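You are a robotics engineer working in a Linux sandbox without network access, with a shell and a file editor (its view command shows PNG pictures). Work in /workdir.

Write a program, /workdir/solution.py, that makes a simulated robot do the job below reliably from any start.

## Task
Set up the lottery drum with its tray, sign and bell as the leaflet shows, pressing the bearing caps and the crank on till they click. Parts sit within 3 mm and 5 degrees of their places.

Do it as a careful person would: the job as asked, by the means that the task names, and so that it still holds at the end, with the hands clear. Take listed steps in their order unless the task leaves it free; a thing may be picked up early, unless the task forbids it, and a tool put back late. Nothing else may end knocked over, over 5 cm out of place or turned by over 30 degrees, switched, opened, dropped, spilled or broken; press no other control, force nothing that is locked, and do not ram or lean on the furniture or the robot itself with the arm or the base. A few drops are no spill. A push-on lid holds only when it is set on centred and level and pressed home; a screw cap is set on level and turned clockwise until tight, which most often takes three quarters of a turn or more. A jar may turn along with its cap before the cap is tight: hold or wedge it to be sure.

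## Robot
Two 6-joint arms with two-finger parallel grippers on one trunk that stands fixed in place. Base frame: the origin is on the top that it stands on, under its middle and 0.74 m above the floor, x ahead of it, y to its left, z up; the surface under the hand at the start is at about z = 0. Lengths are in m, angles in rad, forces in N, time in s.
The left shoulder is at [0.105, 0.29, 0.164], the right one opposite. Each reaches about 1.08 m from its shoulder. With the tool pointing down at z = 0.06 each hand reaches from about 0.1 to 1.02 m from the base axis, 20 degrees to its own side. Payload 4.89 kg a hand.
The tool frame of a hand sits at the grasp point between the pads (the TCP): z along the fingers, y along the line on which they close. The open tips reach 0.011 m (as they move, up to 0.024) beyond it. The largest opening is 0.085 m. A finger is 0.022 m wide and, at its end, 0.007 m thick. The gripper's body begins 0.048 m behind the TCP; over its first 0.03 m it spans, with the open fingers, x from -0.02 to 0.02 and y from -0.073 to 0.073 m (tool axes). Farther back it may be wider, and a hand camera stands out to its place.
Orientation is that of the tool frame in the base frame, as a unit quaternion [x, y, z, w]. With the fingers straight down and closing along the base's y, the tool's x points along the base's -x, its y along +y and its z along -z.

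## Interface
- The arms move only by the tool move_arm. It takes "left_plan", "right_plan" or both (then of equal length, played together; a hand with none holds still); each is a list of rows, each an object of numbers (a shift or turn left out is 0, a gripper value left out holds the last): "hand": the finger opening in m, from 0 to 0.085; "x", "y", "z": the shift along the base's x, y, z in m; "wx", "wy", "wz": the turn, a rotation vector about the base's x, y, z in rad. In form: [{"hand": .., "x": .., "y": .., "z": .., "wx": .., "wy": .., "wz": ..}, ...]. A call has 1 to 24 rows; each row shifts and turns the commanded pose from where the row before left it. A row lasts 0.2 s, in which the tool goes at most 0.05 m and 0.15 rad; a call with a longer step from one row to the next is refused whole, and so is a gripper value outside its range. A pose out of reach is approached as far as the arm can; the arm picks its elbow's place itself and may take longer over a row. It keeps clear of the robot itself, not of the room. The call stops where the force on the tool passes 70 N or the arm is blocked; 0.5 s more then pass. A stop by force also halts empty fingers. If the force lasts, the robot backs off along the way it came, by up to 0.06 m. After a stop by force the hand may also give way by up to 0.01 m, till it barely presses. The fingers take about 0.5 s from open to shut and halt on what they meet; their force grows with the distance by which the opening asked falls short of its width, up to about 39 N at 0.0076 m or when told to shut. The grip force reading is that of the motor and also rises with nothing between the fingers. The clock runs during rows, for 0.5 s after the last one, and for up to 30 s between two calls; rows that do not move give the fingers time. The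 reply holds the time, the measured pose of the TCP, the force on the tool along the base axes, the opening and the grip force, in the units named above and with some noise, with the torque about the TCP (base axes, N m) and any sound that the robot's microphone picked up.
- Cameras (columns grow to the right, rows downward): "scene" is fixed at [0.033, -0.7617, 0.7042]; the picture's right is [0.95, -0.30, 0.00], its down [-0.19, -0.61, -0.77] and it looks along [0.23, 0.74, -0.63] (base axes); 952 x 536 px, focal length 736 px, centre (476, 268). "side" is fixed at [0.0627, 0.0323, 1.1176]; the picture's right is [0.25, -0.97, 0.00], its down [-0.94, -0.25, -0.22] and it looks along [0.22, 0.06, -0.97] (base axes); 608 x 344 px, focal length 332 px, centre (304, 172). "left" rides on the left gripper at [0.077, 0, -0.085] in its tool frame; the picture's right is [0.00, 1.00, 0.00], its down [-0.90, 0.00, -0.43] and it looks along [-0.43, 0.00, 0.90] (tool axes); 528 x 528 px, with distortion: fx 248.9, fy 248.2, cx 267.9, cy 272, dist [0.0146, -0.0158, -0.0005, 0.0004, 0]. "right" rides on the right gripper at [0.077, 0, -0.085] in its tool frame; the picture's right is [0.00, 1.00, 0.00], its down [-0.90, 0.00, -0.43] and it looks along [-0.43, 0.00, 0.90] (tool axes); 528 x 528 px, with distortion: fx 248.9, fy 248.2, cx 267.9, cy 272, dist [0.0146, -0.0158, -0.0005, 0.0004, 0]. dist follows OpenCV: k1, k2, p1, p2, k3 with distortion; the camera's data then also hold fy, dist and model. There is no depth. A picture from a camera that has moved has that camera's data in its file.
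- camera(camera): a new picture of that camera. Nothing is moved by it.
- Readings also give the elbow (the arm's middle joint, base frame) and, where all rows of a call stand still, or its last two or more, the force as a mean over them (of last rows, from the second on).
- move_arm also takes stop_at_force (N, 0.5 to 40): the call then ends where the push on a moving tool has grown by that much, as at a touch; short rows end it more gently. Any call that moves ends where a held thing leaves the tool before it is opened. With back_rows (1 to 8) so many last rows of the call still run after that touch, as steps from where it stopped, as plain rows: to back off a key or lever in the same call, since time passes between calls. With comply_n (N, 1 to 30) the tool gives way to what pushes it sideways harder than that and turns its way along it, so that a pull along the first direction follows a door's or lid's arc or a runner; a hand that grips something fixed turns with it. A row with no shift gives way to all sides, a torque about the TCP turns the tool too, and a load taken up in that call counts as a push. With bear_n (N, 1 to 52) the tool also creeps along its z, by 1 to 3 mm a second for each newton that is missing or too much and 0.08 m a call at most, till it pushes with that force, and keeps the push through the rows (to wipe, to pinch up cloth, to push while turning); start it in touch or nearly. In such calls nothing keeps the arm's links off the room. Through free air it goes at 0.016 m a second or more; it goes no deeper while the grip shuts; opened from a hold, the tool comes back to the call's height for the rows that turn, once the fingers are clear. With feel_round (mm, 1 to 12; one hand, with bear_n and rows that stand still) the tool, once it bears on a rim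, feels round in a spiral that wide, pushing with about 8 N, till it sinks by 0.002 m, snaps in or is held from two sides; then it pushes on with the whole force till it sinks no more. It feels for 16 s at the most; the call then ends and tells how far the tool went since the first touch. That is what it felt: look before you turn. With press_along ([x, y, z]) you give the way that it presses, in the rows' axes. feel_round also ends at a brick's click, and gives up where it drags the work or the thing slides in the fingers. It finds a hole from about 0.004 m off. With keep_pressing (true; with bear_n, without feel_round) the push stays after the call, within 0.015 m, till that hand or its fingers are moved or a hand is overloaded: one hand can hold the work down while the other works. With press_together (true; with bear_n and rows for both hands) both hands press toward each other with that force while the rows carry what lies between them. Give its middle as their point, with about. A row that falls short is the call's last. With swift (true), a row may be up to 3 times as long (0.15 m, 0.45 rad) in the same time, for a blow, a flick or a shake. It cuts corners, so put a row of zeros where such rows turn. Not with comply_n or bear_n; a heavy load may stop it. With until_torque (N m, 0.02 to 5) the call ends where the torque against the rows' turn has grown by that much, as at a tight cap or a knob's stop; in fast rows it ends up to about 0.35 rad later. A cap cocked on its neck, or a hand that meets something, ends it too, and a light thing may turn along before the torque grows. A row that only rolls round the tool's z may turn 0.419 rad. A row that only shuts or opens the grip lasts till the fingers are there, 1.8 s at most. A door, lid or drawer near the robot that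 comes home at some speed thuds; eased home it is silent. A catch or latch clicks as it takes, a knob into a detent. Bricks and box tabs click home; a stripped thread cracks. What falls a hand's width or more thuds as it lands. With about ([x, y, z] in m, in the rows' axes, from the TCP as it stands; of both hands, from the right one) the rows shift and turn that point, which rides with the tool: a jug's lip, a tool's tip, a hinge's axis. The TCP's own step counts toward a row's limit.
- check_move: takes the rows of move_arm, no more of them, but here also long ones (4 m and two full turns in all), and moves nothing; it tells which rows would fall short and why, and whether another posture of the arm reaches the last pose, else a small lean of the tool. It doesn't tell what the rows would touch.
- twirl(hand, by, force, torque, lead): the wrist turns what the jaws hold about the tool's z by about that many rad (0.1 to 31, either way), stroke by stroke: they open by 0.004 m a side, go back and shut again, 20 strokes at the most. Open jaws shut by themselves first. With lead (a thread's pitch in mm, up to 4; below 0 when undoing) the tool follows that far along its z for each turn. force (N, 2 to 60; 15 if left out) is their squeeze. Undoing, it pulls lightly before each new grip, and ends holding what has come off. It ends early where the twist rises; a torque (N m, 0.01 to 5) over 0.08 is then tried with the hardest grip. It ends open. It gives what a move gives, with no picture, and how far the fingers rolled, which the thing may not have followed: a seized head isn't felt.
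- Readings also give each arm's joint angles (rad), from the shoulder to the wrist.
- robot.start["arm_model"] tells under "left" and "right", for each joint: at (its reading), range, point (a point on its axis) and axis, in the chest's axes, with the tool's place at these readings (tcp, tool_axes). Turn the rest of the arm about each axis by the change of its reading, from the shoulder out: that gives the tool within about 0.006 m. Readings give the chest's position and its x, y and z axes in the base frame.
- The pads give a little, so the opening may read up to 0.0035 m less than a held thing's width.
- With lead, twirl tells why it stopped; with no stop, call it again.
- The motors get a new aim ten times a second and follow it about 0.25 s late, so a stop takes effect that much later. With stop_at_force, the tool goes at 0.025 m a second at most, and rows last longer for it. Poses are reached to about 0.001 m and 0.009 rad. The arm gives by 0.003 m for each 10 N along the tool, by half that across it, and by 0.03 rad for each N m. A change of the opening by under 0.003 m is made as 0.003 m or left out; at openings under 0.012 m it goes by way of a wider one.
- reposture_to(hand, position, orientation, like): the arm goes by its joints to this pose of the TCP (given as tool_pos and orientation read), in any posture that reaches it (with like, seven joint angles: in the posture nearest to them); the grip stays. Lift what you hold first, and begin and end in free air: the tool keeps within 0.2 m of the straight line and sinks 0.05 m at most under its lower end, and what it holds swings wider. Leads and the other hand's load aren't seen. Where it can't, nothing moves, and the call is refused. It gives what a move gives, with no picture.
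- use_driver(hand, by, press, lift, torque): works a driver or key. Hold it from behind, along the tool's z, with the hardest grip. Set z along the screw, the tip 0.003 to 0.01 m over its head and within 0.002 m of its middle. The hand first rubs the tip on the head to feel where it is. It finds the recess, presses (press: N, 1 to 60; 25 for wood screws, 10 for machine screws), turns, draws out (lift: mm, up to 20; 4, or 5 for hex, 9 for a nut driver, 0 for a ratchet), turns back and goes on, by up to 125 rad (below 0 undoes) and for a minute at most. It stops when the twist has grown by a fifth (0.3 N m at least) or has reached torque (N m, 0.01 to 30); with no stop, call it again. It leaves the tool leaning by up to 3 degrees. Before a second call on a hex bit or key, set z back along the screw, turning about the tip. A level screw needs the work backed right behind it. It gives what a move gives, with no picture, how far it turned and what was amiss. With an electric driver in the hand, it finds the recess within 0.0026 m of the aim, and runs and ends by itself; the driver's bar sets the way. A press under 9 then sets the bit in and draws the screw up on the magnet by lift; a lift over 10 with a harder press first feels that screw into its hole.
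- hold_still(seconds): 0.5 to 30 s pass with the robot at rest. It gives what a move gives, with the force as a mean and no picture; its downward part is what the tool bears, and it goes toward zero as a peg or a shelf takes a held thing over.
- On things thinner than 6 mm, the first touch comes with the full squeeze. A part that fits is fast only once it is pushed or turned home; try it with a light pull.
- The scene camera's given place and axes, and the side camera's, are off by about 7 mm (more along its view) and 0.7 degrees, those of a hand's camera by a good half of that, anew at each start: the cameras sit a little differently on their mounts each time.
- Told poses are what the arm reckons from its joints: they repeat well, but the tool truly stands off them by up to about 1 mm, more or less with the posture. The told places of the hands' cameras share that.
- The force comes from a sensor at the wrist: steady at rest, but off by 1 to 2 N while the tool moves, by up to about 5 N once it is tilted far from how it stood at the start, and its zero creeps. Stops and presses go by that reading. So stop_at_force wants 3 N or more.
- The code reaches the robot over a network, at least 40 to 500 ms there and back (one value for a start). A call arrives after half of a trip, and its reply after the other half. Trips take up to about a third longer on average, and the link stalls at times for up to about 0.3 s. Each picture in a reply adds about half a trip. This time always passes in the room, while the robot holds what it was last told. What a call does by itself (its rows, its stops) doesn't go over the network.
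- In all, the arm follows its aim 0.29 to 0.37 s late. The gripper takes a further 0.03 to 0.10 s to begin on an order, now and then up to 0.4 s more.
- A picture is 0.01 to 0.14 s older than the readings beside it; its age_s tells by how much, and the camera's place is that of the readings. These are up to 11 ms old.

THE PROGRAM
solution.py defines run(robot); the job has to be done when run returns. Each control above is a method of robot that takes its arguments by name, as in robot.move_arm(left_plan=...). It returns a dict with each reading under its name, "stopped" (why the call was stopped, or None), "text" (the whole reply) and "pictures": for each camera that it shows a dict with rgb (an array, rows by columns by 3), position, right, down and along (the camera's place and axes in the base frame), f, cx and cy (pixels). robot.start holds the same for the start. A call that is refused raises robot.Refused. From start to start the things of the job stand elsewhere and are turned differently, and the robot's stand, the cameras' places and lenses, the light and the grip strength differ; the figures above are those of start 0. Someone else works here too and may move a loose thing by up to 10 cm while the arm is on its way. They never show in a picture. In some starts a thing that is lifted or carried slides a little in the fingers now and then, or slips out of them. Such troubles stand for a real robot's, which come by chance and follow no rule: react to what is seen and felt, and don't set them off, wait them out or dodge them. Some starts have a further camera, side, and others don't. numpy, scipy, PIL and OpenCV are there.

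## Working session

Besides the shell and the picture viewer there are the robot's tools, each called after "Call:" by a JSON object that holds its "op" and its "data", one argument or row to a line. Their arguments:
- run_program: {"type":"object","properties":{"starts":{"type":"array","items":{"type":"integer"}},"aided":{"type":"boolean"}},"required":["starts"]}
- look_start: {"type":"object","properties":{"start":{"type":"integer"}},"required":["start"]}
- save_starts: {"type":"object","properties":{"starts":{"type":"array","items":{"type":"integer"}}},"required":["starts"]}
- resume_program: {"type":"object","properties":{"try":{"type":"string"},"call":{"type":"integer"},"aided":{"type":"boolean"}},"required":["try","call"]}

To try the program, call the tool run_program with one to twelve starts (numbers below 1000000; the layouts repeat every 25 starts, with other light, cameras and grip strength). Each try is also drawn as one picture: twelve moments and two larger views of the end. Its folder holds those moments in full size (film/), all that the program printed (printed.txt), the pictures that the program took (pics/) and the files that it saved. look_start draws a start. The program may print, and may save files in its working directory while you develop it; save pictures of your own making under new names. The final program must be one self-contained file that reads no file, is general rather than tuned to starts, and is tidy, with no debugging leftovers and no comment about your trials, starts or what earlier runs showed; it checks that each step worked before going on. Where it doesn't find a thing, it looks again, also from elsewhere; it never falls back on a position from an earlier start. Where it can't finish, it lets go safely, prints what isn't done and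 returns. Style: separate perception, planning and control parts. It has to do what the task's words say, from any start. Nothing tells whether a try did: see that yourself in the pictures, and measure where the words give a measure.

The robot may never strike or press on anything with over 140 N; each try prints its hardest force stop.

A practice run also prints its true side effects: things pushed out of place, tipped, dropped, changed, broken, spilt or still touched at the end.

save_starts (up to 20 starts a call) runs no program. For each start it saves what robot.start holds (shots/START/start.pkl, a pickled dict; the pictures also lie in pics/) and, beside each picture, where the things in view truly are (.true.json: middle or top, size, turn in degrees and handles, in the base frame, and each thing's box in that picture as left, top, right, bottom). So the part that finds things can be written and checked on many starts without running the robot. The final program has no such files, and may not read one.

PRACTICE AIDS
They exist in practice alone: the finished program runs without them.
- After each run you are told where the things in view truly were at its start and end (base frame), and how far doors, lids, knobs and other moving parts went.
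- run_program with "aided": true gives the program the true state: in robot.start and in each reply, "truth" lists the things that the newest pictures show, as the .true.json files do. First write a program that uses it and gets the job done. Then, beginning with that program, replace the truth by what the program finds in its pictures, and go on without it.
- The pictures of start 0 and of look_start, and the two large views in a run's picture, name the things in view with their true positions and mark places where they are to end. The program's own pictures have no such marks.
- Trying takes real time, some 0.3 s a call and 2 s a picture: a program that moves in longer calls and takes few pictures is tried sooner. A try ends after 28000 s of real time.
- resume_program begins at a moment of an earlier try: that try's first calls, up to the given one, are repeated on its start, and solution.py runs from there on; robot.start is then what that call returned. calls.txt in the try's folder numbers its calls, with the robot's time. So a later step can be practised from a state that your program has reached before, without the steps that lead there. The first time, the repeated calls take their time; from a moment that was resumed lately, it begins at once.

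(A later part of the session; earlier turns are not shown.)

```bash
cd /workdir && grep -v "peck\|crept" runs/020_start52/printed.txt | cut -c1-200 | sed -n 22,290p
```

```text
  46  102s     search cap 1 2 0.46[ 0.37 -0.42  0.  ] 11deg 0.42[ 0.37 -0.43 -0.  ] 175deg 0.37[ 0.36 -0.42 -0.  ] 121deg 0.35[ 0.37 -0.42  0.  ] 32deg
  46  102s    closer 0.46 [ 0.37 -0.42  0.  ] 11deg
  46  102s  _closer cap 1 [ 0.46 -0.41 -0.  ] 9deg
  50  111s     looked at [ 0.46 -0.4   0.01] from [ 0.46 -0.41  0.26]
  54  118s     looked at [ 0.46 -0.4   0.01] from [ 0.53 -0.27  0.23]
  54  118s     search cap 1 2 0.45[ 0.45 -0.41  0.  ] 8deg 0.41[ 0.45 -0.41  0.  ] 178deg 0.35[ 0.45 -0.41  0.  ] 33deg 0.30[ 0.43 -0.39 -0.  ] -103deg
  54  118s    closer 0.45 [ 0.45 -0.41  0.  ] 8deg
  54  118s  _closer cap 1 [ 0.24 -0.17 -0.  ] 156deg
  60  129s     looked at [ 0.24 -0.17  0.01] from [ 0.24 -0.17  0.26]
  64  135s     looked at [ 0.24 -0.17  0.01] from [ 0.32 -0.04  0.23]
  64  135s     search cap 1 2 0.44[ 0.22 -0.17 -0.  ] 161deg 0.42[ 0.22 -0.17 -0.  ] 169deg 0.28[ 0.23 -0.17  0.  ] 25deg 0.24[ 0.22 -0.17 -0.  ] 120deg
  64  135s    closer 0.48 [ 0.24 -0.17 -0.  ] -22deg
  70  144s    looked at [0.13 0.12 0.02] from [0.12 0.06 0.39]
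  70  144s    search cap 1 20 0.63[-0.08 -0.09 -0.  ] -22deg 0.61[-0.07 -0.1   0.  ] 102deg 0.54[-0.07 -0.1   0.  ] 67deg 0.52[-0.07 -0.09 -0.  ] 120deg
  70  144s  _closer cap 1 [-0.08 -0.09 -0.  ] -22deg
  76  154s     looked at [-0.08 -0.08  0.01] from [-0.08 -0.1   0.28]
  80  160s     looked at [-0.08 -0.08  0.01] from [ 0.05 -0.08  0.25]
  80  160s     search cap 1 2 0.70[-0.09 -0.06 -0.  ] 108deg 0.67[-0.07 -0.14 -0.  ] 99deg 0.67[-0.09 -0.09 -0.  ] -176deg 0.66[-0.07 -0.15  0.  ] 7deg
  80  160s    closer 0.70 [-0.09 -0.06 -0.  ] 108deg
  80  160s     ! go_over: there is no free way for the right hand
  83  173s    looked at [0.45 0.37 0.02] from [0.45 0.37 0.37]
  83  173s    search cap 1 23 0.37[ 0.66  0.56 -0.  ] 99deg 0.29[0.29 0.46 0.  ] 99deg
  83  173s  _closer cap 1 [ 0.66  0.56 -0.  ] 99deg
  87  187s     looked at [0.66 0.56 0.01] from [0.45 0.43 0.19]
  92  198s     looked at [0.66 0.56 0.01] from [0.44 0.56 0.28]
  92  198s     search cap 1 2 0.30[ 0.65  0.63 -0.  ] 101deg 0.29[ 0.65  0.62 -0.  ] 100deg 0.26[ 0.67  0.53 -0.  ] 100deg 0.26[ 0.67  0.53 -0.  ] 100deg
  92  198s    closer 0.30 [ 0.65  0.63 -0.  ] 101deg
  95  204s    looked at [0.14 0.4  0.02] from [0.31 0.31 0.34]
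  95  204s    search cap 1 26 0.66[0.3  0.46 0.  ] 28deg 0.66[ 0.3   0.46 -0.  ] 28deg 0.36[ 0.2   0.35 -0.  ] 82deg 0.33[ 0.2   0.35 -0.  ] -4deg
  95  204s  _closer cap 1 [0.3  0.46 0.  ] 28deg
  99  214s     looked at [0.3  0.46 0.01] from [0.3  0.45 0.26]
 103  220s     looked at [0.3  0.46 0.01] from [0.3  0.3  0.23]
 103  220s     search cap 1 2 0.57[ 0.3   0.46 -0.  ] -152deg 0.34[ 0.3   0.47 -0.  ] -3deg 0.25[ 0.3   0.45 -0.  ] 152deg 0.25[0.29 0.46 0.  ] 76deg
 103  220s    closer 0.57 [ 0.3   0.46 -0.  ] -152deg
 103  220s  _closer cap 1 [ 0.2   0.35 -0.  ] 82deg
 107  229s     looked at [0.2  0.35 0.01] from [0.2  0.35 0.26]
 111  237s     looked at [0.2  0.35 0.01] from [0.31 0.42 0.25]
 111  237s     search cap 1 2 0.73[0.19 0.34 0.  ] 151deg 0.38[ 0.2   0.35 -0.  ] 117deg 0.38[ 0.2   0.34 -0.  ] 60deg 0.34[0.2  0.35 0.  ] 86deg
 111  237s    closer 0.73 [0.19 0.34 0.  ] 151deg
 111  237s find cap 2
 111  237s    search cap 2 30 0.43[ 0.45 -0.41  0.  ] 6deg 0.41[ 0.45 -0.41  0.  ] -10deg 0.37[ 0.37 -0.43  0.  ] -0deg 0.35[ 0.37 -0.43  0.  ] -8deg
 111  237s  _closer cap 2 [ 0.45 -0.41  0.  ] 6deg
 115  252s     looked at [ 0.45 -0.41  0.01] from [ 0.46 -0.41  0.26]
 119  260s     looked at [ 0.45 -0.41  0.01] from [ 0.53 -0.27  0.23]
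 119  260s     search cap 2 2 0.49[ 0.45 -0.41  0.  ] 11deg 0.49[ 0.45 -0.41  0.  ] 10deg 0.37[ 0.46 -0.41  0.  ] 170deg 0.32[ 0.45 -0.42 -0.  ] 90deg
 119  260s    closer 0.49 [ 0.45 -0.41  0.  ] 11deg
 119  260s  _closer cap 2 [ 0.37 -0.43  0.  ] -0deg
 125  272s     looked at [ 0.37 -0.43  0.01] from [ 0.37 -0.43  0.26]
 129  281s     looked at [ 0.37 -0.43  0.01] from [ 0.45 -0.29  0.23]
 129  281s     search cap 2 2 0.48[ 0.37 -0.42  0.  ] 10deg 0.47[ 0.37 -0.42  0.  ] 9deg 0.35[ 0.36 -0.42  0.  ] 137deg 0.35[ 0.37 -0.42 -0.  ] 27deg
 129  281s    closer 0.49 [ 0.37 -0.43  0.  ] 11deg
 136  302s    looked at [0.13 0.12 0.02] from [ 0.12 -0.01  0.39]
 136  302s    search cap 2 35 0.67[-0.09 -0.07  0.  ] 48deg 0.65[-0.07 -0.1  -0.  ] 100deg 0.61[-0.07 -0.1   0.  ] -101deg 0.55[-0.08 -0.09 -0.  ] 1deg
 136  302s  _closer cap 2 [-0.09 -0.07  0.  ] 48deg
 137  302s      shun right [ 0.52 -0.36  0.54] 171deg
 138  302s      shun right [ 0.45 -0.34  0.72] 161deg
 139  302s      shun right [ 0.46 -0.35  0.69] 162deg
 140  302s      shun right [ 0.48 -0.35  0.66] 164deg
 140  302s      ! go_over: there is no free way for the right hand
 141  302s      shun right [ 0.47 -0.35  0.6 ] 170deg
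 142  302s      shun right [ 0.48 -0.29  0.53] 149deg
 143  302s      shun right [ 0.37 -0.3   0.78] 156deg
 144  302s      shun right [ 0.4  -0.31  0.74] 156deg
 144  302s      ! go_over: there is no free way for the right hand
 152  328s     looked at [-0.09 -0.07  0.01] from [-0.09 -0.16  0.28]
 156  335s     looked at [-0.09 -0.07  0.01] from [ 0.04 -0.06  0.25]
 156  335s     search cap 2 2 0.73[-0.1  -0.04 -0.  ] 9deg 0.72[-0.09 -0.04 -0.  ] 100deg 0.67[-0.09 -0.06 -0.  ] -135deg 0.65[-0.08 -0.08 -0.  ] 100deg
 156  335s    closer 0.73 [-0.1  -0.04 -0.  ] 9deg
 156  335s == checkpoint before post 1 cpu 86 pics 35
 156  335s pick post 1 left w12/23 slant 0 cost 0.38
 161  348s    measured post 1 [ 1.   0.7 -0.  -0.  -0.   0.2] [0.86 1.  ]
 165  354s    between fingers 0.82
 167  357s seat left [0.34 0.11 0.02] -1deg
 170  361s    slid [-0.  0.  0.] w 12.0 truth-model (array([ 0.1,  0.8, -0.5]), 0) 0.2s
 173  370s    slid [-0.  0.  0.] w 12.0 truth-model (array([ 0.3,  0.3, -0.5]), 0) 0.4s
 173  370s    measured base [-0.1 -0.  -0.  -0.   0.   0. ] [0.69 0.96]
 173  370s    truth base [-0.3  0.5 16. ] yaw -0.1 tilt 0 [0.0, 0.031]
 255  518s   shows post 1 0.91 1.0
 255  518s   truth post [-268.8   93.3   74. ] yaw 92.9 tilt 0 [0.008, 0.14]
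 255  518s   truth post [-39.9  34.9  72. ] yaw 89.9 tilt 0 [0.006, 0.138]
 255  518s == checkpoint before post 2 cpu 88 pics 41
 255  518s pick post 2 left w12/32 slant 0 cost 0.05
 260  524s    measured post 2 [ 0.8  0.5 -0.  -0.  -0.   0.1] [0.92 1.  ]
 266  533s    between fingers 0.90
 268  537s seat left [0.34 0.03 0.02] -1deg
 271  541s    slid [0. 0. 0.] w 12.0 truth-model (array([0.4, 0.7, 0.1]), 0) 0.2s
 274  550s    slid [0. 0. 0.] w 12.0 truth-model (array([-0.4,  0.5,  0. ]), 0) 0.4s
 274  550s    measured base [-0.6 -0.3 -0.  -0.   0.   0.1] [0.7  0.91]
 274  550s    truth base [-0.7  0.8 16. ] yaw 0.8 tilt 0 [0.0, 0.031]
 283  566s   shows post 2 0.96 1.0
 283  566s   truth post [38.8 35.3 72. ] yaw 89.8 tilt 0 [0.006, 0.138]
 283  566s   truth post [-39.2  35.3  72. ] yaw 89.8 tilt 0 [0.006, 0.138]
 283  566s == checkpoint before tray cpu 90 pics 47
 285  572s pick tray right w50/70 slant 0 cost 1.19
 289  581s    shows cap 1 0.49 0.62
 292  589s    measured tray [ 0.7 -0.5  0.   0.   0.   0.2] [0.89 1.  ]
 298  598s    between fingers 0.69
 300  602s seat right [0.23 0.07 0.02] -91deg
 303  606s    slid [0. 0. 0.] w 50.0 truth-model (array([ 0.4, -0.4,  0.2]), 0) 0.3s
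 306  615s    slid [0. 0. 0.] w 50.0 truth-model (array([0.4, 0.2, 0.2]), 0) 0.5s
 306  615s    measured base [-0.5  0.2 -0.   0.  -0.   0.2] [0.48 0.76]
 306  615s    truth base [-0.3  0.6 16. ] yaw 0.6 tilt 0 [0.0, 0.031]
 390  741s   shows tray 0.92 1.0
 390  741s   truth tray [  0.5 -74.4  27. ] yaw -0.4 tilt 0 [0.017, 0.037]
 390  741s == checkpoint before drum cpu 93 pics 53
 390  741s pick drum right w54/74 slant 0 cost 0.16
 395  749s    measured drum [-0.5  1.2 -0.  -0.  -0.  -0. ] [0.77 1.  ]
 401  758s    between fingers 0.80
 403  762s seat right [0.34 0.07 0.12] -91deg
 406  766s    slid [0. 0. 0.] w 54.0 truth-model (array([-0.8,  0.1,  0.1]), 90) 0.3s
 408  770s    slid [0. 0. 0.] w 54.0 truth-model (array([-1.6,  0. , -0.4]), 90) 0.6s
 408  770s    measured base [-0.1  0.   0.   0.  -0.   0.1] [0.54 0.54]
 408  770s    truth base [-0.2  0.6 16. ] yaw 0.5 tilt 0 [0.0, 0.031]
 425  805s     > {'stop_at_force': 6} stopped: stopped in row 8 (right hand): force [ 0.3 -0.4 -1.8]
 431  819s     > {'stop_at_force': 6} stopped: stopped in row 8 (right hand): force [-0.3 -0.3 -1.5]
 437  834s     > {'stop_at_force': 6} stopped: stopped in row 8 (right hand): force [ 0.3 -0.1 -1.9]
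 448  856s     > {'stop_at_force': 6} stopped: stopped in row 7 (right hand): force [ 0.2 -0.4 -1.4]
 454  870s     > {'stop_at_force': 6} stopped: stopped in row 4 (right hand): force [ 0.5 -0.3 -0.6]
 460  884s     > {'stop_at_force': 6} stopped: stopped in row 4 (right hand): force [ 0.7 -1.1 -1.5]
 466  897s     > {'stop_at_force': 6} stopped: stopped in row 4 (right hand): force [ 0.3 -0.6 -2.4]
 472  910s     > {'stop_at_force': 6} stopped: stopped in row 4 (right hand): force [-1.  -0.4 -1.8]
 478  924s     > {'stop_at_force': 6} stopped: stopped in row 4 (right hand): force [-0.6 -0.3 -1.5]
 489  943s      > {'stop_at_force': 6} stopped: stopped in row 3 (right hand): force [-0.6  0.  -2.5]
 517 1002s   shows drum 0.83 1.0
 517 1002s   truth drum [  8.5  34.6 117. ] yaw -89.5 tilt 90 [0.047, 0.187]
 517 1002s == checkpoint before cap 1 cpu 96 pics 59
 517 1002s   plan_carry None 0.9s
 517 1002s   plan_relay right w19/39 slant 0 cost 2.12 2.6s
 517 1002s pick cap 1 right w19/39 slant 0 cost 2.12
 521 1013s    shows cap 1 0.47 1.0
 524 1021s    measured cap 1 [ 0.7 -0.1 -0.   0.  -0.   0.4] [0.64 1.  ]
 530 1030s    between fingers 0.49
 532 1034s set_down right [ 0.39 -0.17 -0.  ] 135deg
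 536 1041s    slid [-0.  0.  0.] w 18.8 truth-model (array([ 0.2, -1. ,  0.7]), 0) 0.1s
 539 1051s    slid [-0.  0.  0.] w 18.8 truth-model (array([ 0.2,  0. , -0.5]), 0) 0.3s
 541 1056s    > {'stop_at_force': 4} stopped: stopped in row 10 (right hand): force [ 0.4 -0.3  0.3]
 543 1060s pick cap 1 right w37/57 slant 15 cost 1.46
 549 1073s    measured cap 1 [ 0.9  0.1 -0.   0.   0.  -0.3] [0.51 1.  ]
 555 1082s    between fingers 0.79
 557 1085s seat right [0.34 0.11 0.13] 180deg
 560 1090s    slid [ 0.  0. -0.] w 36.8 truth-model (array([ 0.3, -0.8,  0.4]), 0) 0.2s
 562 1093s    slid [ 0.  0. -0.] w 36.8 truth-model (array([ 0.2, -1.2, -0.3]), 0) 0.4s
 562 1093s    measured base [ 0.1  0.2 -0.  -0.  -0.  -0.1] [0.61 0.45]
 562 1093s    truth base [-0.3  0.3 16. ] yaw 0.5 tilt 0 [0.0, 0.031]
 653 1248s press_cap cap 1
 657 1256s    > {'stop_at_force': 5} stopped: stopped in row 16 (right hand): force [ 0.3 -0.9  0.6]
 658 1258s    > {'bear_n': 16.0} heard: snap [-2.5 -0.2 15. ]
 659 1259s == checkpoint before cap 2 cpu 104 pics 69
 662 1269s pick cap 2 left w37/57 slant 45 cost 3.44
 668 1282s    measured cap 2 [-0.8  0.3 -0.  -0.  -0.   1.1] [0.63 1.  ]
 674 1291s    between fingers 0.63
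 677 1297s  ! pick: the fingers did not shut on it
cap 2: the fingers did not shut on it.
 677 1297s find cap 2
 680 1300s    looked at [-0.1  -0.03  0.02] from [-0.1  -0.16  0.39]
 680 1300s    search cap 2 1 0.75[-0.07 -0.12 -0.  ] 100deg 0.81[-0.07 -0.19  0.02] 93deg 0.70[-0.06 -0.25 -0.  ] 96deg 0.75[-0.06 -0.23  0.02] 42deg
 680 1300s  _closer cap 2 [-0.07 -0.12 -0.  ] 100deg
 683 1312s      ! go_over: there is no free way for the left hand
 687 1322s     looked at [-0.07 -0.12  0.01] from [-0.08 -0.13  0.28]
 698 1356s     looked at [-0.07 -0.12  0.01] from [ 0.06 -0.11  0.25]
 698 1356s     search cap 2 2 0.69[-0.07 -0.12  0.02] -80deg 0.61[-0.06 -0.16 -0.  ] 106deg 0.67[-0.08 -0.16  0.01] 100deg 0.66[-0.07 -0.16  0.01] 31deg
 698 1356s    closer 0.71 [-0.07 -0.12 -0.  ] -79deg
 701 1372s pick cap 2 right w37/57 slant 15 cost 1.53
 705 1380s    shows cap 2 0.54 1.0
 708 1388s    measured cap 2 [ 0.   0.5 -0.  -0.   0.  -4.7] [0.48 1.  ]
 714 1397s    between fingers 0.46
 717 1403s  ! pick: the fingers did not shut on it
cap 2: the fingers did not shut on it.
 717 1403s find cap 2
 720 1406s    looked at [-0.07 -0.12  0.02] from [-0.06 -0.12  0.36]
 720 1406s    search cap 2 1 0.72[-0.09 -0.09  0.02] -25deg 0.64[-0.03 -0.33 -0.  ] 100deg 0.62[-0.07 -0.12 -0.  ] -80deg 0.68[-0.03 -0.34  0.02] 23deg
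 720 1406s  _closer cap 2 [-0.09 -0.09  0.02] -25deg
 724 1414s     looked at [-0.07 -0.09  0.02] from [-0.07 -0.08  0.25]
 728 1423s     looked at [-0.07 -0.09  0.02] from [ 0.   -0.22  0.22]
 728 1423s     search cap 2 2 0.57[-0.07 -0.12 -0.  ] 100deg 0.56[-0.07 -0.1   0.02] -81deg 0.50[-0.14 -0.16  0.  ] 116deg 0.52[-0.08 -0.1   0.01] 100deg
 728 1423s    closer 0.57 [-0.07 -0.12 -0.  ] 100deg
 728 1423s  _closer cap 2 [-0.03 -0.33 -0.  ] 100deg
 732 1432s     looked at [-0.03 -0.33  0.01] from [-0.07 -0.25  0.28]
 736 1439s     looked at [-0.03 -0.33  0.01] from [-0.12 -0.39  0.24]
 736 1439s     search cap 2 2 0.48[-0.09 -0.39  0.  ] 68deg 0.51[-0.09 -0.36  0.02] 119deg 0.50[-0.09 -0.39  0.02] -113deg 0.47[-0.1  -0.39  0.02] 90deg
 736 1439s    closer 0.51 [-0.09 -0.36  0.02] 119deg
 736 1439s  _closer cap 2 [-0.07 -0.12 -0.  ] -80deg
 740 1453s     looked at [-0.07 -0.12  0.01] from [-0.07 -0.12  0.25]
 744 1459s     looked at [-0.07 -0.12  0.01] from [-0.22 -0.12  0.22]
 744 1459s     search cap 2 2 0.37[-0.06 -0.14  0.  ] 98deg 0.36[-0.13 -0.15  0.01] -140deg 0.30[-0.08 -0.08  0.  ] 123deg 0.34[-0.09 -0.07  0.01] 101deg
 744 1459s    closer 0.37 [-0.06 -0.14  0.  ] 98deg
 747 1466s    looked at [-0.07 -0.12  0.02] from [-0.17 -0.29  0.33]
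 747 1466s    search cap 2 8 0.46[-0.16 -0.24 -0.  ] 146deg 0.46[-0.14 -0.33  0.  ] 121deg 0.50[-0.17 -0.24  0.02] 12deg 0.50[-0.15 -0.34  0.02] -45deg
 747 1466s  _closer cap 2 [-0.16 -0.24 -0.  ] 146deg
 751 1480s     looked at [-0.16 -0.24  0.01] from [-0.2  -0.31  0.25]
 755 1488s     looked at [-0.16 -0.24  0.01] from [-0.08 -0.24  0.25]
 755 1488s     search cap 2 2 0.58[-0.2  -0.31  0.02] 176deg 0.57[-0.2  -0.31  0.02] 136deg 0.50[-0.17 -0.29 -0.  ] 2deg 0.55[-0.18 -0.3   0.02] -123deg
 755 1488s    closer 0.58 [-0.2  -0.31  0.02] 176deg
 755 1488s  _closer cap 2 [-0.14 -0.33  0.  ] 121deg
 759 1500s     looked at [-0.14 -0.33  0.01] from [-0.14 -0.33  0.25]
 763 1508s     looked at [-0.14 -0.33  0.01] from [-0.25 -0.25  0.24]
 763 1508s     search cap 2 2 0.30[-0.1  -0.36  0.02] -146deg 0.28[-0.12 -0.36  0.02] -46deg 0.22[-0.11 -0.35  0.  ] 10deg 0.26[-0.11 -0.34  0.02] -62deg
 763 1508s    closer 0.30 [-0.1  -0.36  0.02] -146deg
 763 1508s  _closer cap 2 [-0.17 -0.24  0.02] 12deg
 767 1516s     looked at [-0.18 -0.25  0.02] from [-0.18 -0.25  0.25]
 771 1521s     looked at [-0.18 -0.25  0.02] from [-0.1  -0.12  0.22]
 771 1521s     search cap 2 2
 771 1521s    closer 0.19 [-0.18 -0.24  0.02] 36deg
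 774 1527s    looked at [ 0.18 -0.2   0.02] from [ 0.19 -0.2   0.36]
 774 1527s    search cap 2 15 0.31[ 0.22 -0.18  0.02] 179deg 0.30[ 0.23 -0.18  0.01] 163deg 0.22[-0.03 -0.4   0.  ] 158deg 0.27[ 0.23 -0.18  0.02] 101deg
 777 1534s    looked at [0.13 0.12 0.02] from [0.13 0.12 0.36]
 777 1534s    search cap 2 16 0.40[-0.07 -0.09 -0.  ] 99deg 0.40[-0.07 -0.09  0.02] -79deg 0.31[0.33 0.21 0.02] 136deg 0.37[-0.09 -0.09  0.01] 101deg
 782 1546s    looked at [0.32 0.04 0.02] from [ 0.49 -0.24  0.3 ]
 782 1546s    search cap 2 17 0.37[0.43 0.14 0.  ] 92deg 0.41[0.37 0.24 0.02] -42deg 0.40[0.4  0.24 0.02] 142deg 0.36[0.41 0.13 0.02] 11deg
 782 1546s  _closer cap 2 [0.43 0.14 0.  ] 92deg
 788 1561s     looked at [0.43 0.14 0.01] from [0.43 0.13 0.25]
 794 1573s     looked at [0.43 0.14 0.01] from [0.31 0.19 0.25]
 794 1573s     search cap 2 2 0.17[0.42 0.14 0.02] -77deg 0.17[0.41 0.15 0.01] 77deg
 794 1573s    closer 0.33 [ 0.42  0.14 -0.  ] 89deg
 794 1573s  _closer cap 2 [0.37 0.24 0.02] -42deg
 798 1581s     looked at [0.38 0.24 0.02] from [0.38 0.24 0.25]
 804 1588s     looked at [0.38 0.24 0.02] from [0.23 0.24 0.22]
 804 1588s     search cap 2 2 0.21[0.37 0.21 0.02] -116deg 0.20[0.38 0.2  0.02] -114deg
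 804 1588s    closer 0.21 [0.37 0.21 0.02] -116deg
 807 1595s    looked at [ 0.41 -0.2   0.02] from [ 0.33 -0.2   0.36]
 807 1595s    search cap 2 22 0.52[ 0.46 -0.4   0.  ] -169deg 0.56[ 0.45 -0.39  0.01] 11deg 0.49[ 0.46 -0.41  0.02] 166deg 0.44[ 0.44 -0.41  0.02] 141deg
 810 1603s    looked at [0.14 0.4  0.02] from [0.29 0.41 0.36]
 810 1603s    search cap 2 23 0.33[0.3  0.45 0.01] 112deg 0.33[0.3  0.46 0.01] 66deg 0.20[-0.07  0.59 -0.  ] 166deg 0.22[-0.08  0.58  0.01] 153deg
 813 1610s    looked at [0.32 0.29 0.02] from [0.47 0.3  0.36]
 813 1610s    search cap 2 24 0.28[0.53 0.28 0.02] 39deg 0.28[0.52 0.26 0.02] 102deg 0.25[0.52 0.27 0.02] -180deg 0.21[0.54 0.27 0.02] -39deg
 816 1620s    looked at [ 0.58 -0.25  0.02] from [ 0.61 -0.18  0.36]
 816 1620s    search cap 2 25 0.46[ 0.46 -0.41  0.02] 75deg 0.44[ 0.45 -0.43  0.02] -137deg 0.37[ 0.73 -0.46 -0.  ] 11deg 0.37[ 0.49 -0.36 -0.  ] 8deg
 819 1630s    looked at [0.45 0.37 0.02] from [0.25 0.37 0.33]
 819 1630s    search cap 2 26 0.23[0.55 0.27 0.02] 123deg 0.19[0.57 0.27 0.02] -127deg 0.18[0.3  0.21 0.02] -1deg
 819 1630s   plan_carry None 0.0s
 819 1630s   plan_carry None 0.1s
 819 1630s   plan_carry None 0.2s
 819 1630s   plan_carry None 0.1s
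 819 1630s   plan_carry None 0.2s
 819 1630s   plan_carry None 0.1s
 819 1630s   plan_carry None 0.1s
 819 1630s   plan_carry None 0.1s
 819 1630s   plan_carry None 0.2s
 819 1630s   plan_carry None 2.4s
 819 1630s   plan_carry None 0.1s
 819 1630s   plan_carry None 0.1s
 819 1630s   plan_carry None 0.1s
 819 1630s   plan_carry None 0.1s
 819 1630s   plan_carry None 0.1s
 819 1630s   plan_carry None 0.0s
 819 1630s   plan_carry None 0.0s
 819 1630s   plan_carry None 0.1s
 819 1630s   plan_carry None 2.9s
 819 1630s   plan_carry None 0.1s
 819 1630s   plan_carry None 0.1s
 819 1630s   plan_carry None 0.2s
 819 1630s   plan_carry None 0.1s
 819 1630s   plan_carry None 0.1s
 819 1630s   plan_carry None 0.1s
 819 1630s   plan_carry None 0.1s
 819 1630s   plan_carry None 2.1s
 819 1630s   plan_carry None 0.1s
 819 1630s   plan_carry None 0.1s
 819 1630s   plan_carry None 0.1s
 819 1630s   plan_carry None 0.1s
 819 1630s   plan_carry None 0.1s
 819 1630s   plan_carry None 0.1s
 819 1630s   plan_carry None 0.1s
 819 1630s   plan_carry None 0.0s
 819 1630s   plan_carry None 4.0s
 819 1630s   plan_relay None 11.3s
cap 2: no hand can take it to its place.
 819 1630s find cap 2
 824 1659s    looked at [-0.19 -0.32  0.02] from [-0.18 -0.32  0.36]
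```

View /workdir/runs/020_start52/film.png

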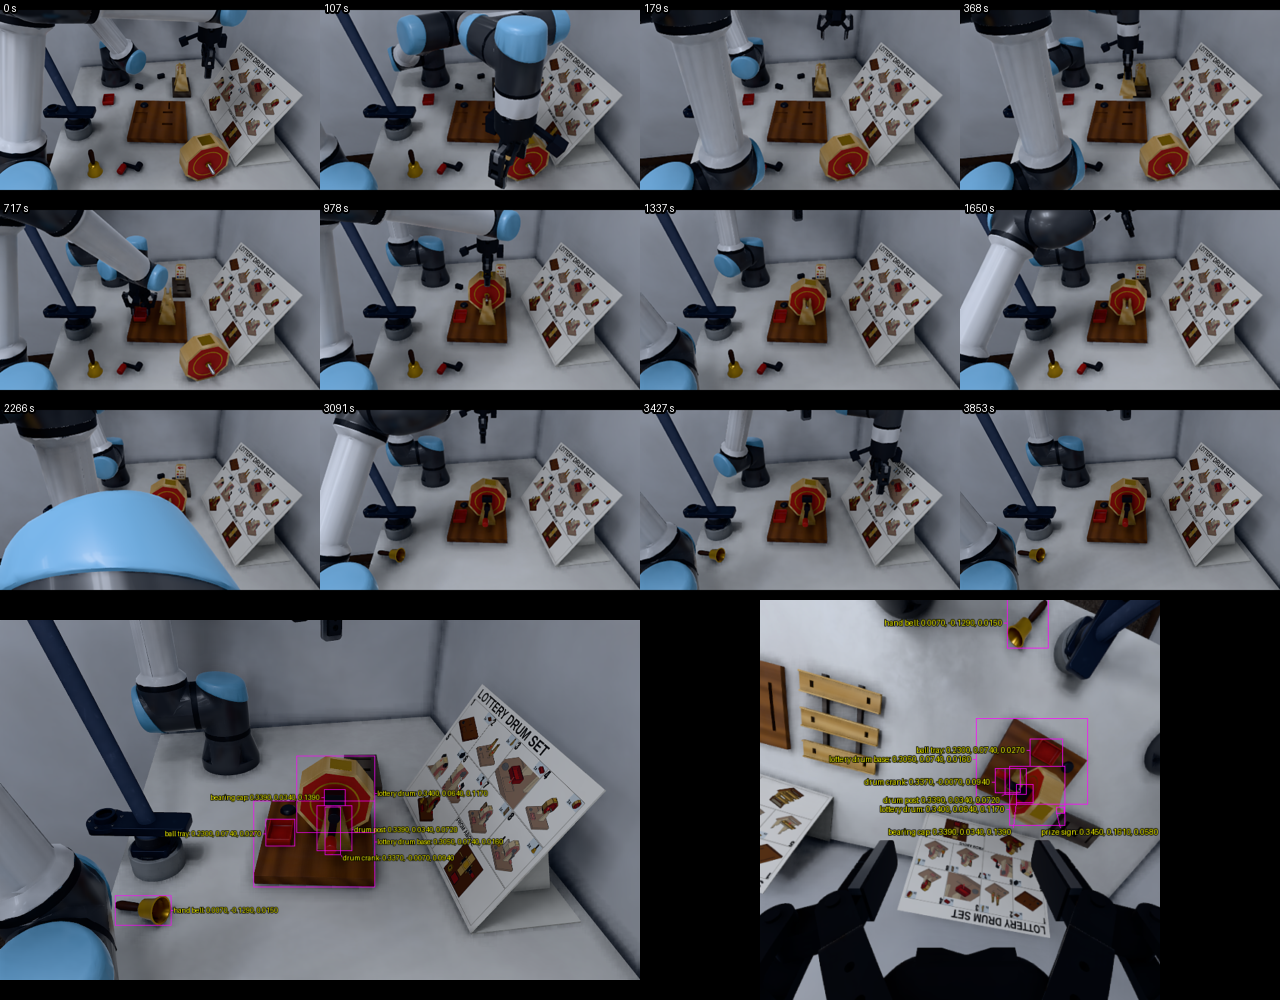

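```bash
cd /workdir && grep -v "peck\|plan_carry None" runs/020_start52/printed.txt | cut -c1-200 | awk '/checkpoint before crank/{p=1} p' | head -135
```

```text
1245 2614s == checkpoint before crank cpu 486 pics 187
1245 2614s turn_drum -1.571 0.349 0.122
1248 2618s     looked at [0.34 0.06 0.12] from [0.34 0.14 0.35]
1251 2621s     looked at [0.34 0.06 0.12] from [0.26 0.02 0.37]
1251 2621s     measured base [ 0.  -0.  -0.  -0.   0.  -0.1] [0.73 0.58]
1251 2621s     truth base [-0.8  1.2 16. ] yaw 0.9 tilt 0 [0.0, 0.031]
1251 2621s     roll score 0.85 0.5s
1251 2621s    drum roll -9.0
1251 2621s    truth drum [  7.7  35.3 117. ] yaw -90.1 tilt 90 [0.038, 0.196]
1251 2621s    truth crank [257.4 -75.9  11. ] yaw -108.1 tilt 90 [0.0, 0.022]
1251 2621s    stroke ('left', -81) 0.0s
1267 2646s     looked at [0.34 0.06 0.12] from [0.34 0.07 0.36]
1270 2648s     looked at [0.34 0.06 0.12] from [0.47 0.14 0.32]
1270 2648s     measured base [ 0.4 -0.  -0.   0.  -0.   0. ] [0.66 0.55]
1270 2648s     truth base [-1.2  1.2 16. ] yaw 0.8 tilt 0 [0.0, 0.031]
1270 2648s     roll score 0.69 0.4s
1270 2648s    drum roll -89.9
1270 2648s    truth drum [  7.3  35.3 117. ] yaw -90.2 tilt 90 [0.048, 0.186]
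1270 2648s    truth crank [256.9 -76.1  11. ] yaw -108.2 tilt 90 [0.0, 0.022]
1272 2655s pick crank right w22/42 slant 0 cost 0.64
1278 2668s    measured crank [ 0.2 -0.   0.7 -0.   0.7 -0. ] [0.64 1.  ]
1284 2676s    between fingers 0.60
1289 2687s press_crank right [0.34 0.02 0.12] -91deg [0.34 0.14 0.13] 89deg
1297 2701s    slid [-0.  0. -0.] w 22.0 truth-model (array([-0.4, -0.2,  0.4]), 91) 0.2s
1299 2707s    slid [-0.  0. -0.] w 22.0 truth-model (array([ 0.3, -0.2,  0.6]), 90) 0.5s
1299 2707s    measured base [-0.   1.2 -0.   0.   0.   0.2] [0.66 0.55]
1299 2707s    truth base [-1.2  0.  16. ] yaw 0.6 tilt 0 [0.0, 0.031]
1308 2720s     crept -1.3 [16.4 -0.3  0.4] F [ 0.5 -0.6 -0.1] helper [ 0.2 -0.4  0.4] w 22.0
1309 2721s     crept -1.3 [15.3 -0.5 -0.1] F [ 0.3 -0.4  0.1] helper [-0.9 -0.3  0.3] w 22.0
1310 2722s     crept -1.3 [14.3 -0.5  0.1] F [ 0.  -0.5  0. ] helper [ 0.3 -0.3  0.3] w 22.0
1311 2723s     crept -1.3 [12.1 -0.5  0. ] F [ 0.3 -0.9  0.1] helper [ 0.3 -0.3  0.3] w 22.0
1312 2724s     crept -1.3 [11.4 -0.8  0. ] F [ 0.8 -0.2 -0.3] helper [ 0.3 -0.3  0.3] w 22.0
1313 2726s     crept -1.3 [10.1 -0.7 -0.2] F [ 0.9 -0.8  0. ] helper [-0.8 -0.2  0.2] w 22.0
1314 2727s     crept -1.3 [ 8.8 -0.5 -0.5] F [ 1.1 -0.8 -0.6] helper [ 0.1 -0.5  0.3] w 22.0
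1315 2728s     crept -1.3 [ 7.2 -0.4 -0.3] F [ 0.7 -0.7 -0.7] helper [ 0.2 -0.4  0.3] w 22.0
1316 2729s     crept -1.3 [ 5.9 -0.5 -0.5] F [ 0.6 -0.7  0.1] helper [ 0.3 -0.5  0.4] w 22.0
1317 2730s     crept -1.3 [ 5.1 -0.5 -0.9] F [ 0.5 -1.  -0.3] helper [ 0.3 -0.5  0.4] w 22.0
1318 2731s     crept -1.3 [ 3.3 -1.6 -0.5] F [ 0.7 -0.1 -0.4] helper [-0.7 -0.4  0.2] w 22.0
1319 2732s     crept -1.3 [ 2.4 -1.5 -0.6] F [0.5 0.  0.2] helper [ 0.  -0.3  0.1] w 22.0
1320 2733s     crept -1.3 [ 0.1 -1.5 -0.5] F [0.9 0.1 0.3] helper [ 0.  -0.4  0.1] w 22.0
1321 2734s     crept -1.3 [-0.3 -1.3 -0.4] F [ 1.9 -0.2 -1.3] helper [-0.2 -0.4  0.1] w 22.0
1322 2735s     crept -1.3 [-1.  -1.3 -0.7] F [ 3.4 -1.   0.1] helper [-0.5 -0.4  0.2] w 22.0
1323 2736s     crept -1.3 [-1.6 -1.3 -0.9] F [ 6.3 -0.8  0.2] helper [-0.7 -0.2  0.5] w 22.0
1324 2738s     crept -1.3 [-2.  -1.2 -1.4] F [10.  -0.9  0.6] helper [-1.   0.2  0.6] w 22.0
1325 2739s     crept -1.3 [-1.9 -1.4 -1.4] F [11.6 -0.7 -0.1] helper [-0.6  0.4  0.4] w 22.0
1326 2740s     crept -1.3 [-2.  -1.3 -1.5] F [14.2 -1.1 -0.2] helper [-0.2  0.3  0.4] w 22.0
1327 2741s      > {} heard: snap [ 1.2 13.9  0.9] [ -1.6 -15.4   0.1]
1327 2741s     crept -1.3 [-3.5 -2.  -0.8] F [15.8 -2.3  0.8] helper [-0.6  0.5  0.5] w 22.0
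1330 2744s    home True
1333 2749s turn_drum 0.000 0.873 0.044
1338 2757s     looked at [0.34 0.06 0.12] from [0.34 0.07 0.35]
1341 2760s     looked at [0.34 0.06 0.12] from [0.2  0.14 0.32]
1341 2760s     measured base [-0.8 -0.2 -0.   0.   0.   0. ] [0.65 0.56]
1341 2760s     truth base [-0.5  0.2 16. ] yaw 0.5 tilt 0 [0.0, 0.031]
1341 2760s     roll score 0.74 1.0s
1341 2760s    drum roll -79.6
1341 2760s    truth drum [  7.2  34.3 117. ] yaw -90.5 tilt 90 [0.036, 0.198]
1341 2760s    truth crank [ 78.4  12.  112. ] yaw -90.5 tilt 90 [0.094, 0.13]
1341 2760s    stroke ('left', 80) 0.0s
1342 2760s   shun left [0.41 0.07 0.23] -1deg
1342 2760s   ! go_over: there is no free way for the left hand
1342 2760s  ! turn_drum: there is no free way for the left hand
crank: there is no free way for the left hand.
1342 2760s turn_drum 0.000 0.873 0.044
1345 2765s     looked at [0.34 0.07 0.12] from [0.3  0.13 0.35]
1348 2769s     looked at [0.34 0.07 0.12] from [0.18 0.07 0.32]
1348 2769s     measured base [-0.1  0.   0.  -0.   0.   0. ] [0.62 0.64]
1348 2769s     truth base [-0.4  0.2 16. ] yaw 0.5 tilt 0 [0.0, 0.031]
1348 2769s     roll score 0.71 1.0s
1348 2769s    drum roll -79.3
1348 2769s    truth drum [  7.3  34.3 117. ] yaw -90.5 tilt 90 [0.036, 0.198]
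1348 2769s    truth crank [ 78.5  12.  112. ] yaw -90.5 tilt 90 [0.094, 0.13]
1348 2769s    stroke ('right', 79) 0.1s
1366 2806s     looked at [0.34 0.07 0.12] from [0.35 0.07 0.35]
1369 2808s     looked at [0.34 0.07 0.12] from [0.49 0.07 0.32]
1369 2808s     measured base [ 0.2  0.  -0.   0.   0.  -0. ] [0.65 0.53]
1369 2808s     truth base [-0.6  0.2 16. ] yaw 0.5 tilt 0 [0.0, 0.031]
1369 2808s     roll score 0.78 0.9s
1369 2808s    drum roll 0.8
1369 2808s    truth drum [  9.1  35.3 117. ] yaw 92.5 tilt 90 [0.047, 0.187]
1369 2808s    truth crank [80.1 36.  94. ] yaw 90.5 tilt 90 [0.06, 0.128]
1371 2808s   shows crank 0.68 0.97
1371 2808s   truth crank [80.1 36.  94. ] yaw 90.5 tilt 90 [0.06, 0.128]
1371 2808s == checkpoint before sign cpu 501 pics 210
1374 2820s pick sign left w6/26 slant 0 cost 0.10
1377 2822s    shows rack 0.55 0.96
1379 2827s    measured sign [-0.1  0.6 -0.  -0.  -0.   0.1] [0.98 1.  ]
1385 2835s    between fingers 0.84
1387 2839s seat left [0.35 0.16 0.02] -91deg
1390 2844s    slid [0. 0. 0.] w 6.0 truth-model (array([ 0.4,  0.5, -0.5]), 0) 0.1s
1390 2844s    shows rack 0.53 0.68
1393 2853s    slid [0. 0. 0.] w 6.0 truth-model (array([-0. ,  0. ,  0.1]), 0) 0.3s
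1393 2853s    measured base [ 0.8 -1.4  0.   0.   0.  -0.4] [0.7  0.46]
1393 2853s    truth base [-1.4  1.6 16. ] yaw 0.9 tilt 0 [0.0, 0.031]
1477 2996s   shows sign 0.96 1.0
1477 2996s   truth sign [-89.   40.2  58. ] yaw -0.1 tilt 0 [0.008, 0.108]
1477 2996s == checkpoint before bell cpu 503 pics 216
1479 3000s pick bell right w16/36 slant 0 cost 0.49
1484 3009s    measured bell [ 1.  -1.   0.  -0.   0.   1.9] [0.67 1.  ]
1490 3017s    between fingers 0.64
1494 3023s seat right [0.24 0.16 0.02] -1deg
1496 3026s     > {} stopped: stopped in row 9 (right hand): the held thing left the tool; the commanded pose is now the measured one | heard: thud [-0.1 -0.4  0.3]
1496 3026s   ! go_over: the hand lost its hold
1496 3026s  ! seat: the hand lost its hold
bell: the hand lost its hold.
The bell slipped out of the right hand.
1497 3027s find bell
1500 3029s    looked at [ 0.17 -0.1   0.02] from [ 0.13 -0.04  0.36]
1500 3029s    search bell 1 0.36[0.38 0.04 0.05] 3deg 0.36[0.37 0.04 0.05] 16deg 0.26[ 0.03 -0.15 -0.  ] -179deg 0.26[ 0.03 -0.15 -0.  ] 83deg
1500 3029s  _closer bell [0.38 0.04 0.05] 3deg
1504 3036s     looked at [ 0.39 -0.    0.04] from [0.39 0.   0.25]
1508 3042s     looked at [ 0.39 -0.    0.04] from [0.51 0.01 0.25]
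1508 3042s     search bell 2 0.18[0.35 0.02 0.02] 1deg 0.15[0.36 0.02 0.02] 66deg 0.10[0.26 0.04 0.05] 77deg
1508 3042s    closer 0.34 [0.36 0.04 0.05] -179deg
1511 3048s    looked at [ 0.17 -0.1   0.02] from [ 0.17 -0.03  0.36]
1511 3048s    search bell 4 0.24[ 0.03 -0.15  0.  ] 2deg 0.23[ 0.03 -0.15  0.  ] 78deg 0.23[ 0.03 -0.15  0.  ] 33deg 0.19[ 0.03 -0.12  0.03] 44deg
1515 3058s    looked at [ 0.18 -0.2   0.02] from [ 0.12 -0.24  0.36]
1515 3058s    search bell 5 0.24[ 0.03 -0.14 -0.  ] 4deg 0.23[ 0.03 -0.14 -0.  ] 79deg 0.20[ 0.03 -0.15 -0.  ] 24deg 0.19[ 0.02 -0.14  0.03] 77deg
1517 3063s     ! go_over: there is no free way for the right hand
1520 3068s    looked at [0.32 0.04 0.02] from [ 0.49 -0.24  0.3 ]
1520 3068s    search bell 6 0.16[0.35 0.02 0.02] 44deg 0.15[0.34 0.03 0.05] 79deg 0.14[0.33 0.04 0.05] 17deg
1523 3073s    looked at [0.13 0.12 0.02] from [0.19 0.08 0.36]
1523 3073s    search bell 7
1526 3080s    looked at [ 0.41 -0.2   0.02] from [ 0.33 -0.2   0.36]
1526 3080s    search bell 8 0.27[0.35 0.03 0.02] 1deg
1531 3090s    looked at [0.32 0.29 0.02] from [0.24 0.29 0.36]
1531 3090s    search bell 9
1534 3096s    looked at [ 0.58 -0.25  0.02] from [ 0.58 -0.17  0.36]
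1534 3096s    search bell 10
1541 3111s    looked at [0.14 0.4  0.02] from [0.14 0.08 0.29]
1541 3111s    search bell 11
1546 3121s    looked at [0.45 0.37 0.02] from [0.45 0.37 0.36]
1546 3121s    search bell 12
1546 3121s  ! find: the bell is not to be found
bell: the bell is not to be found.
```

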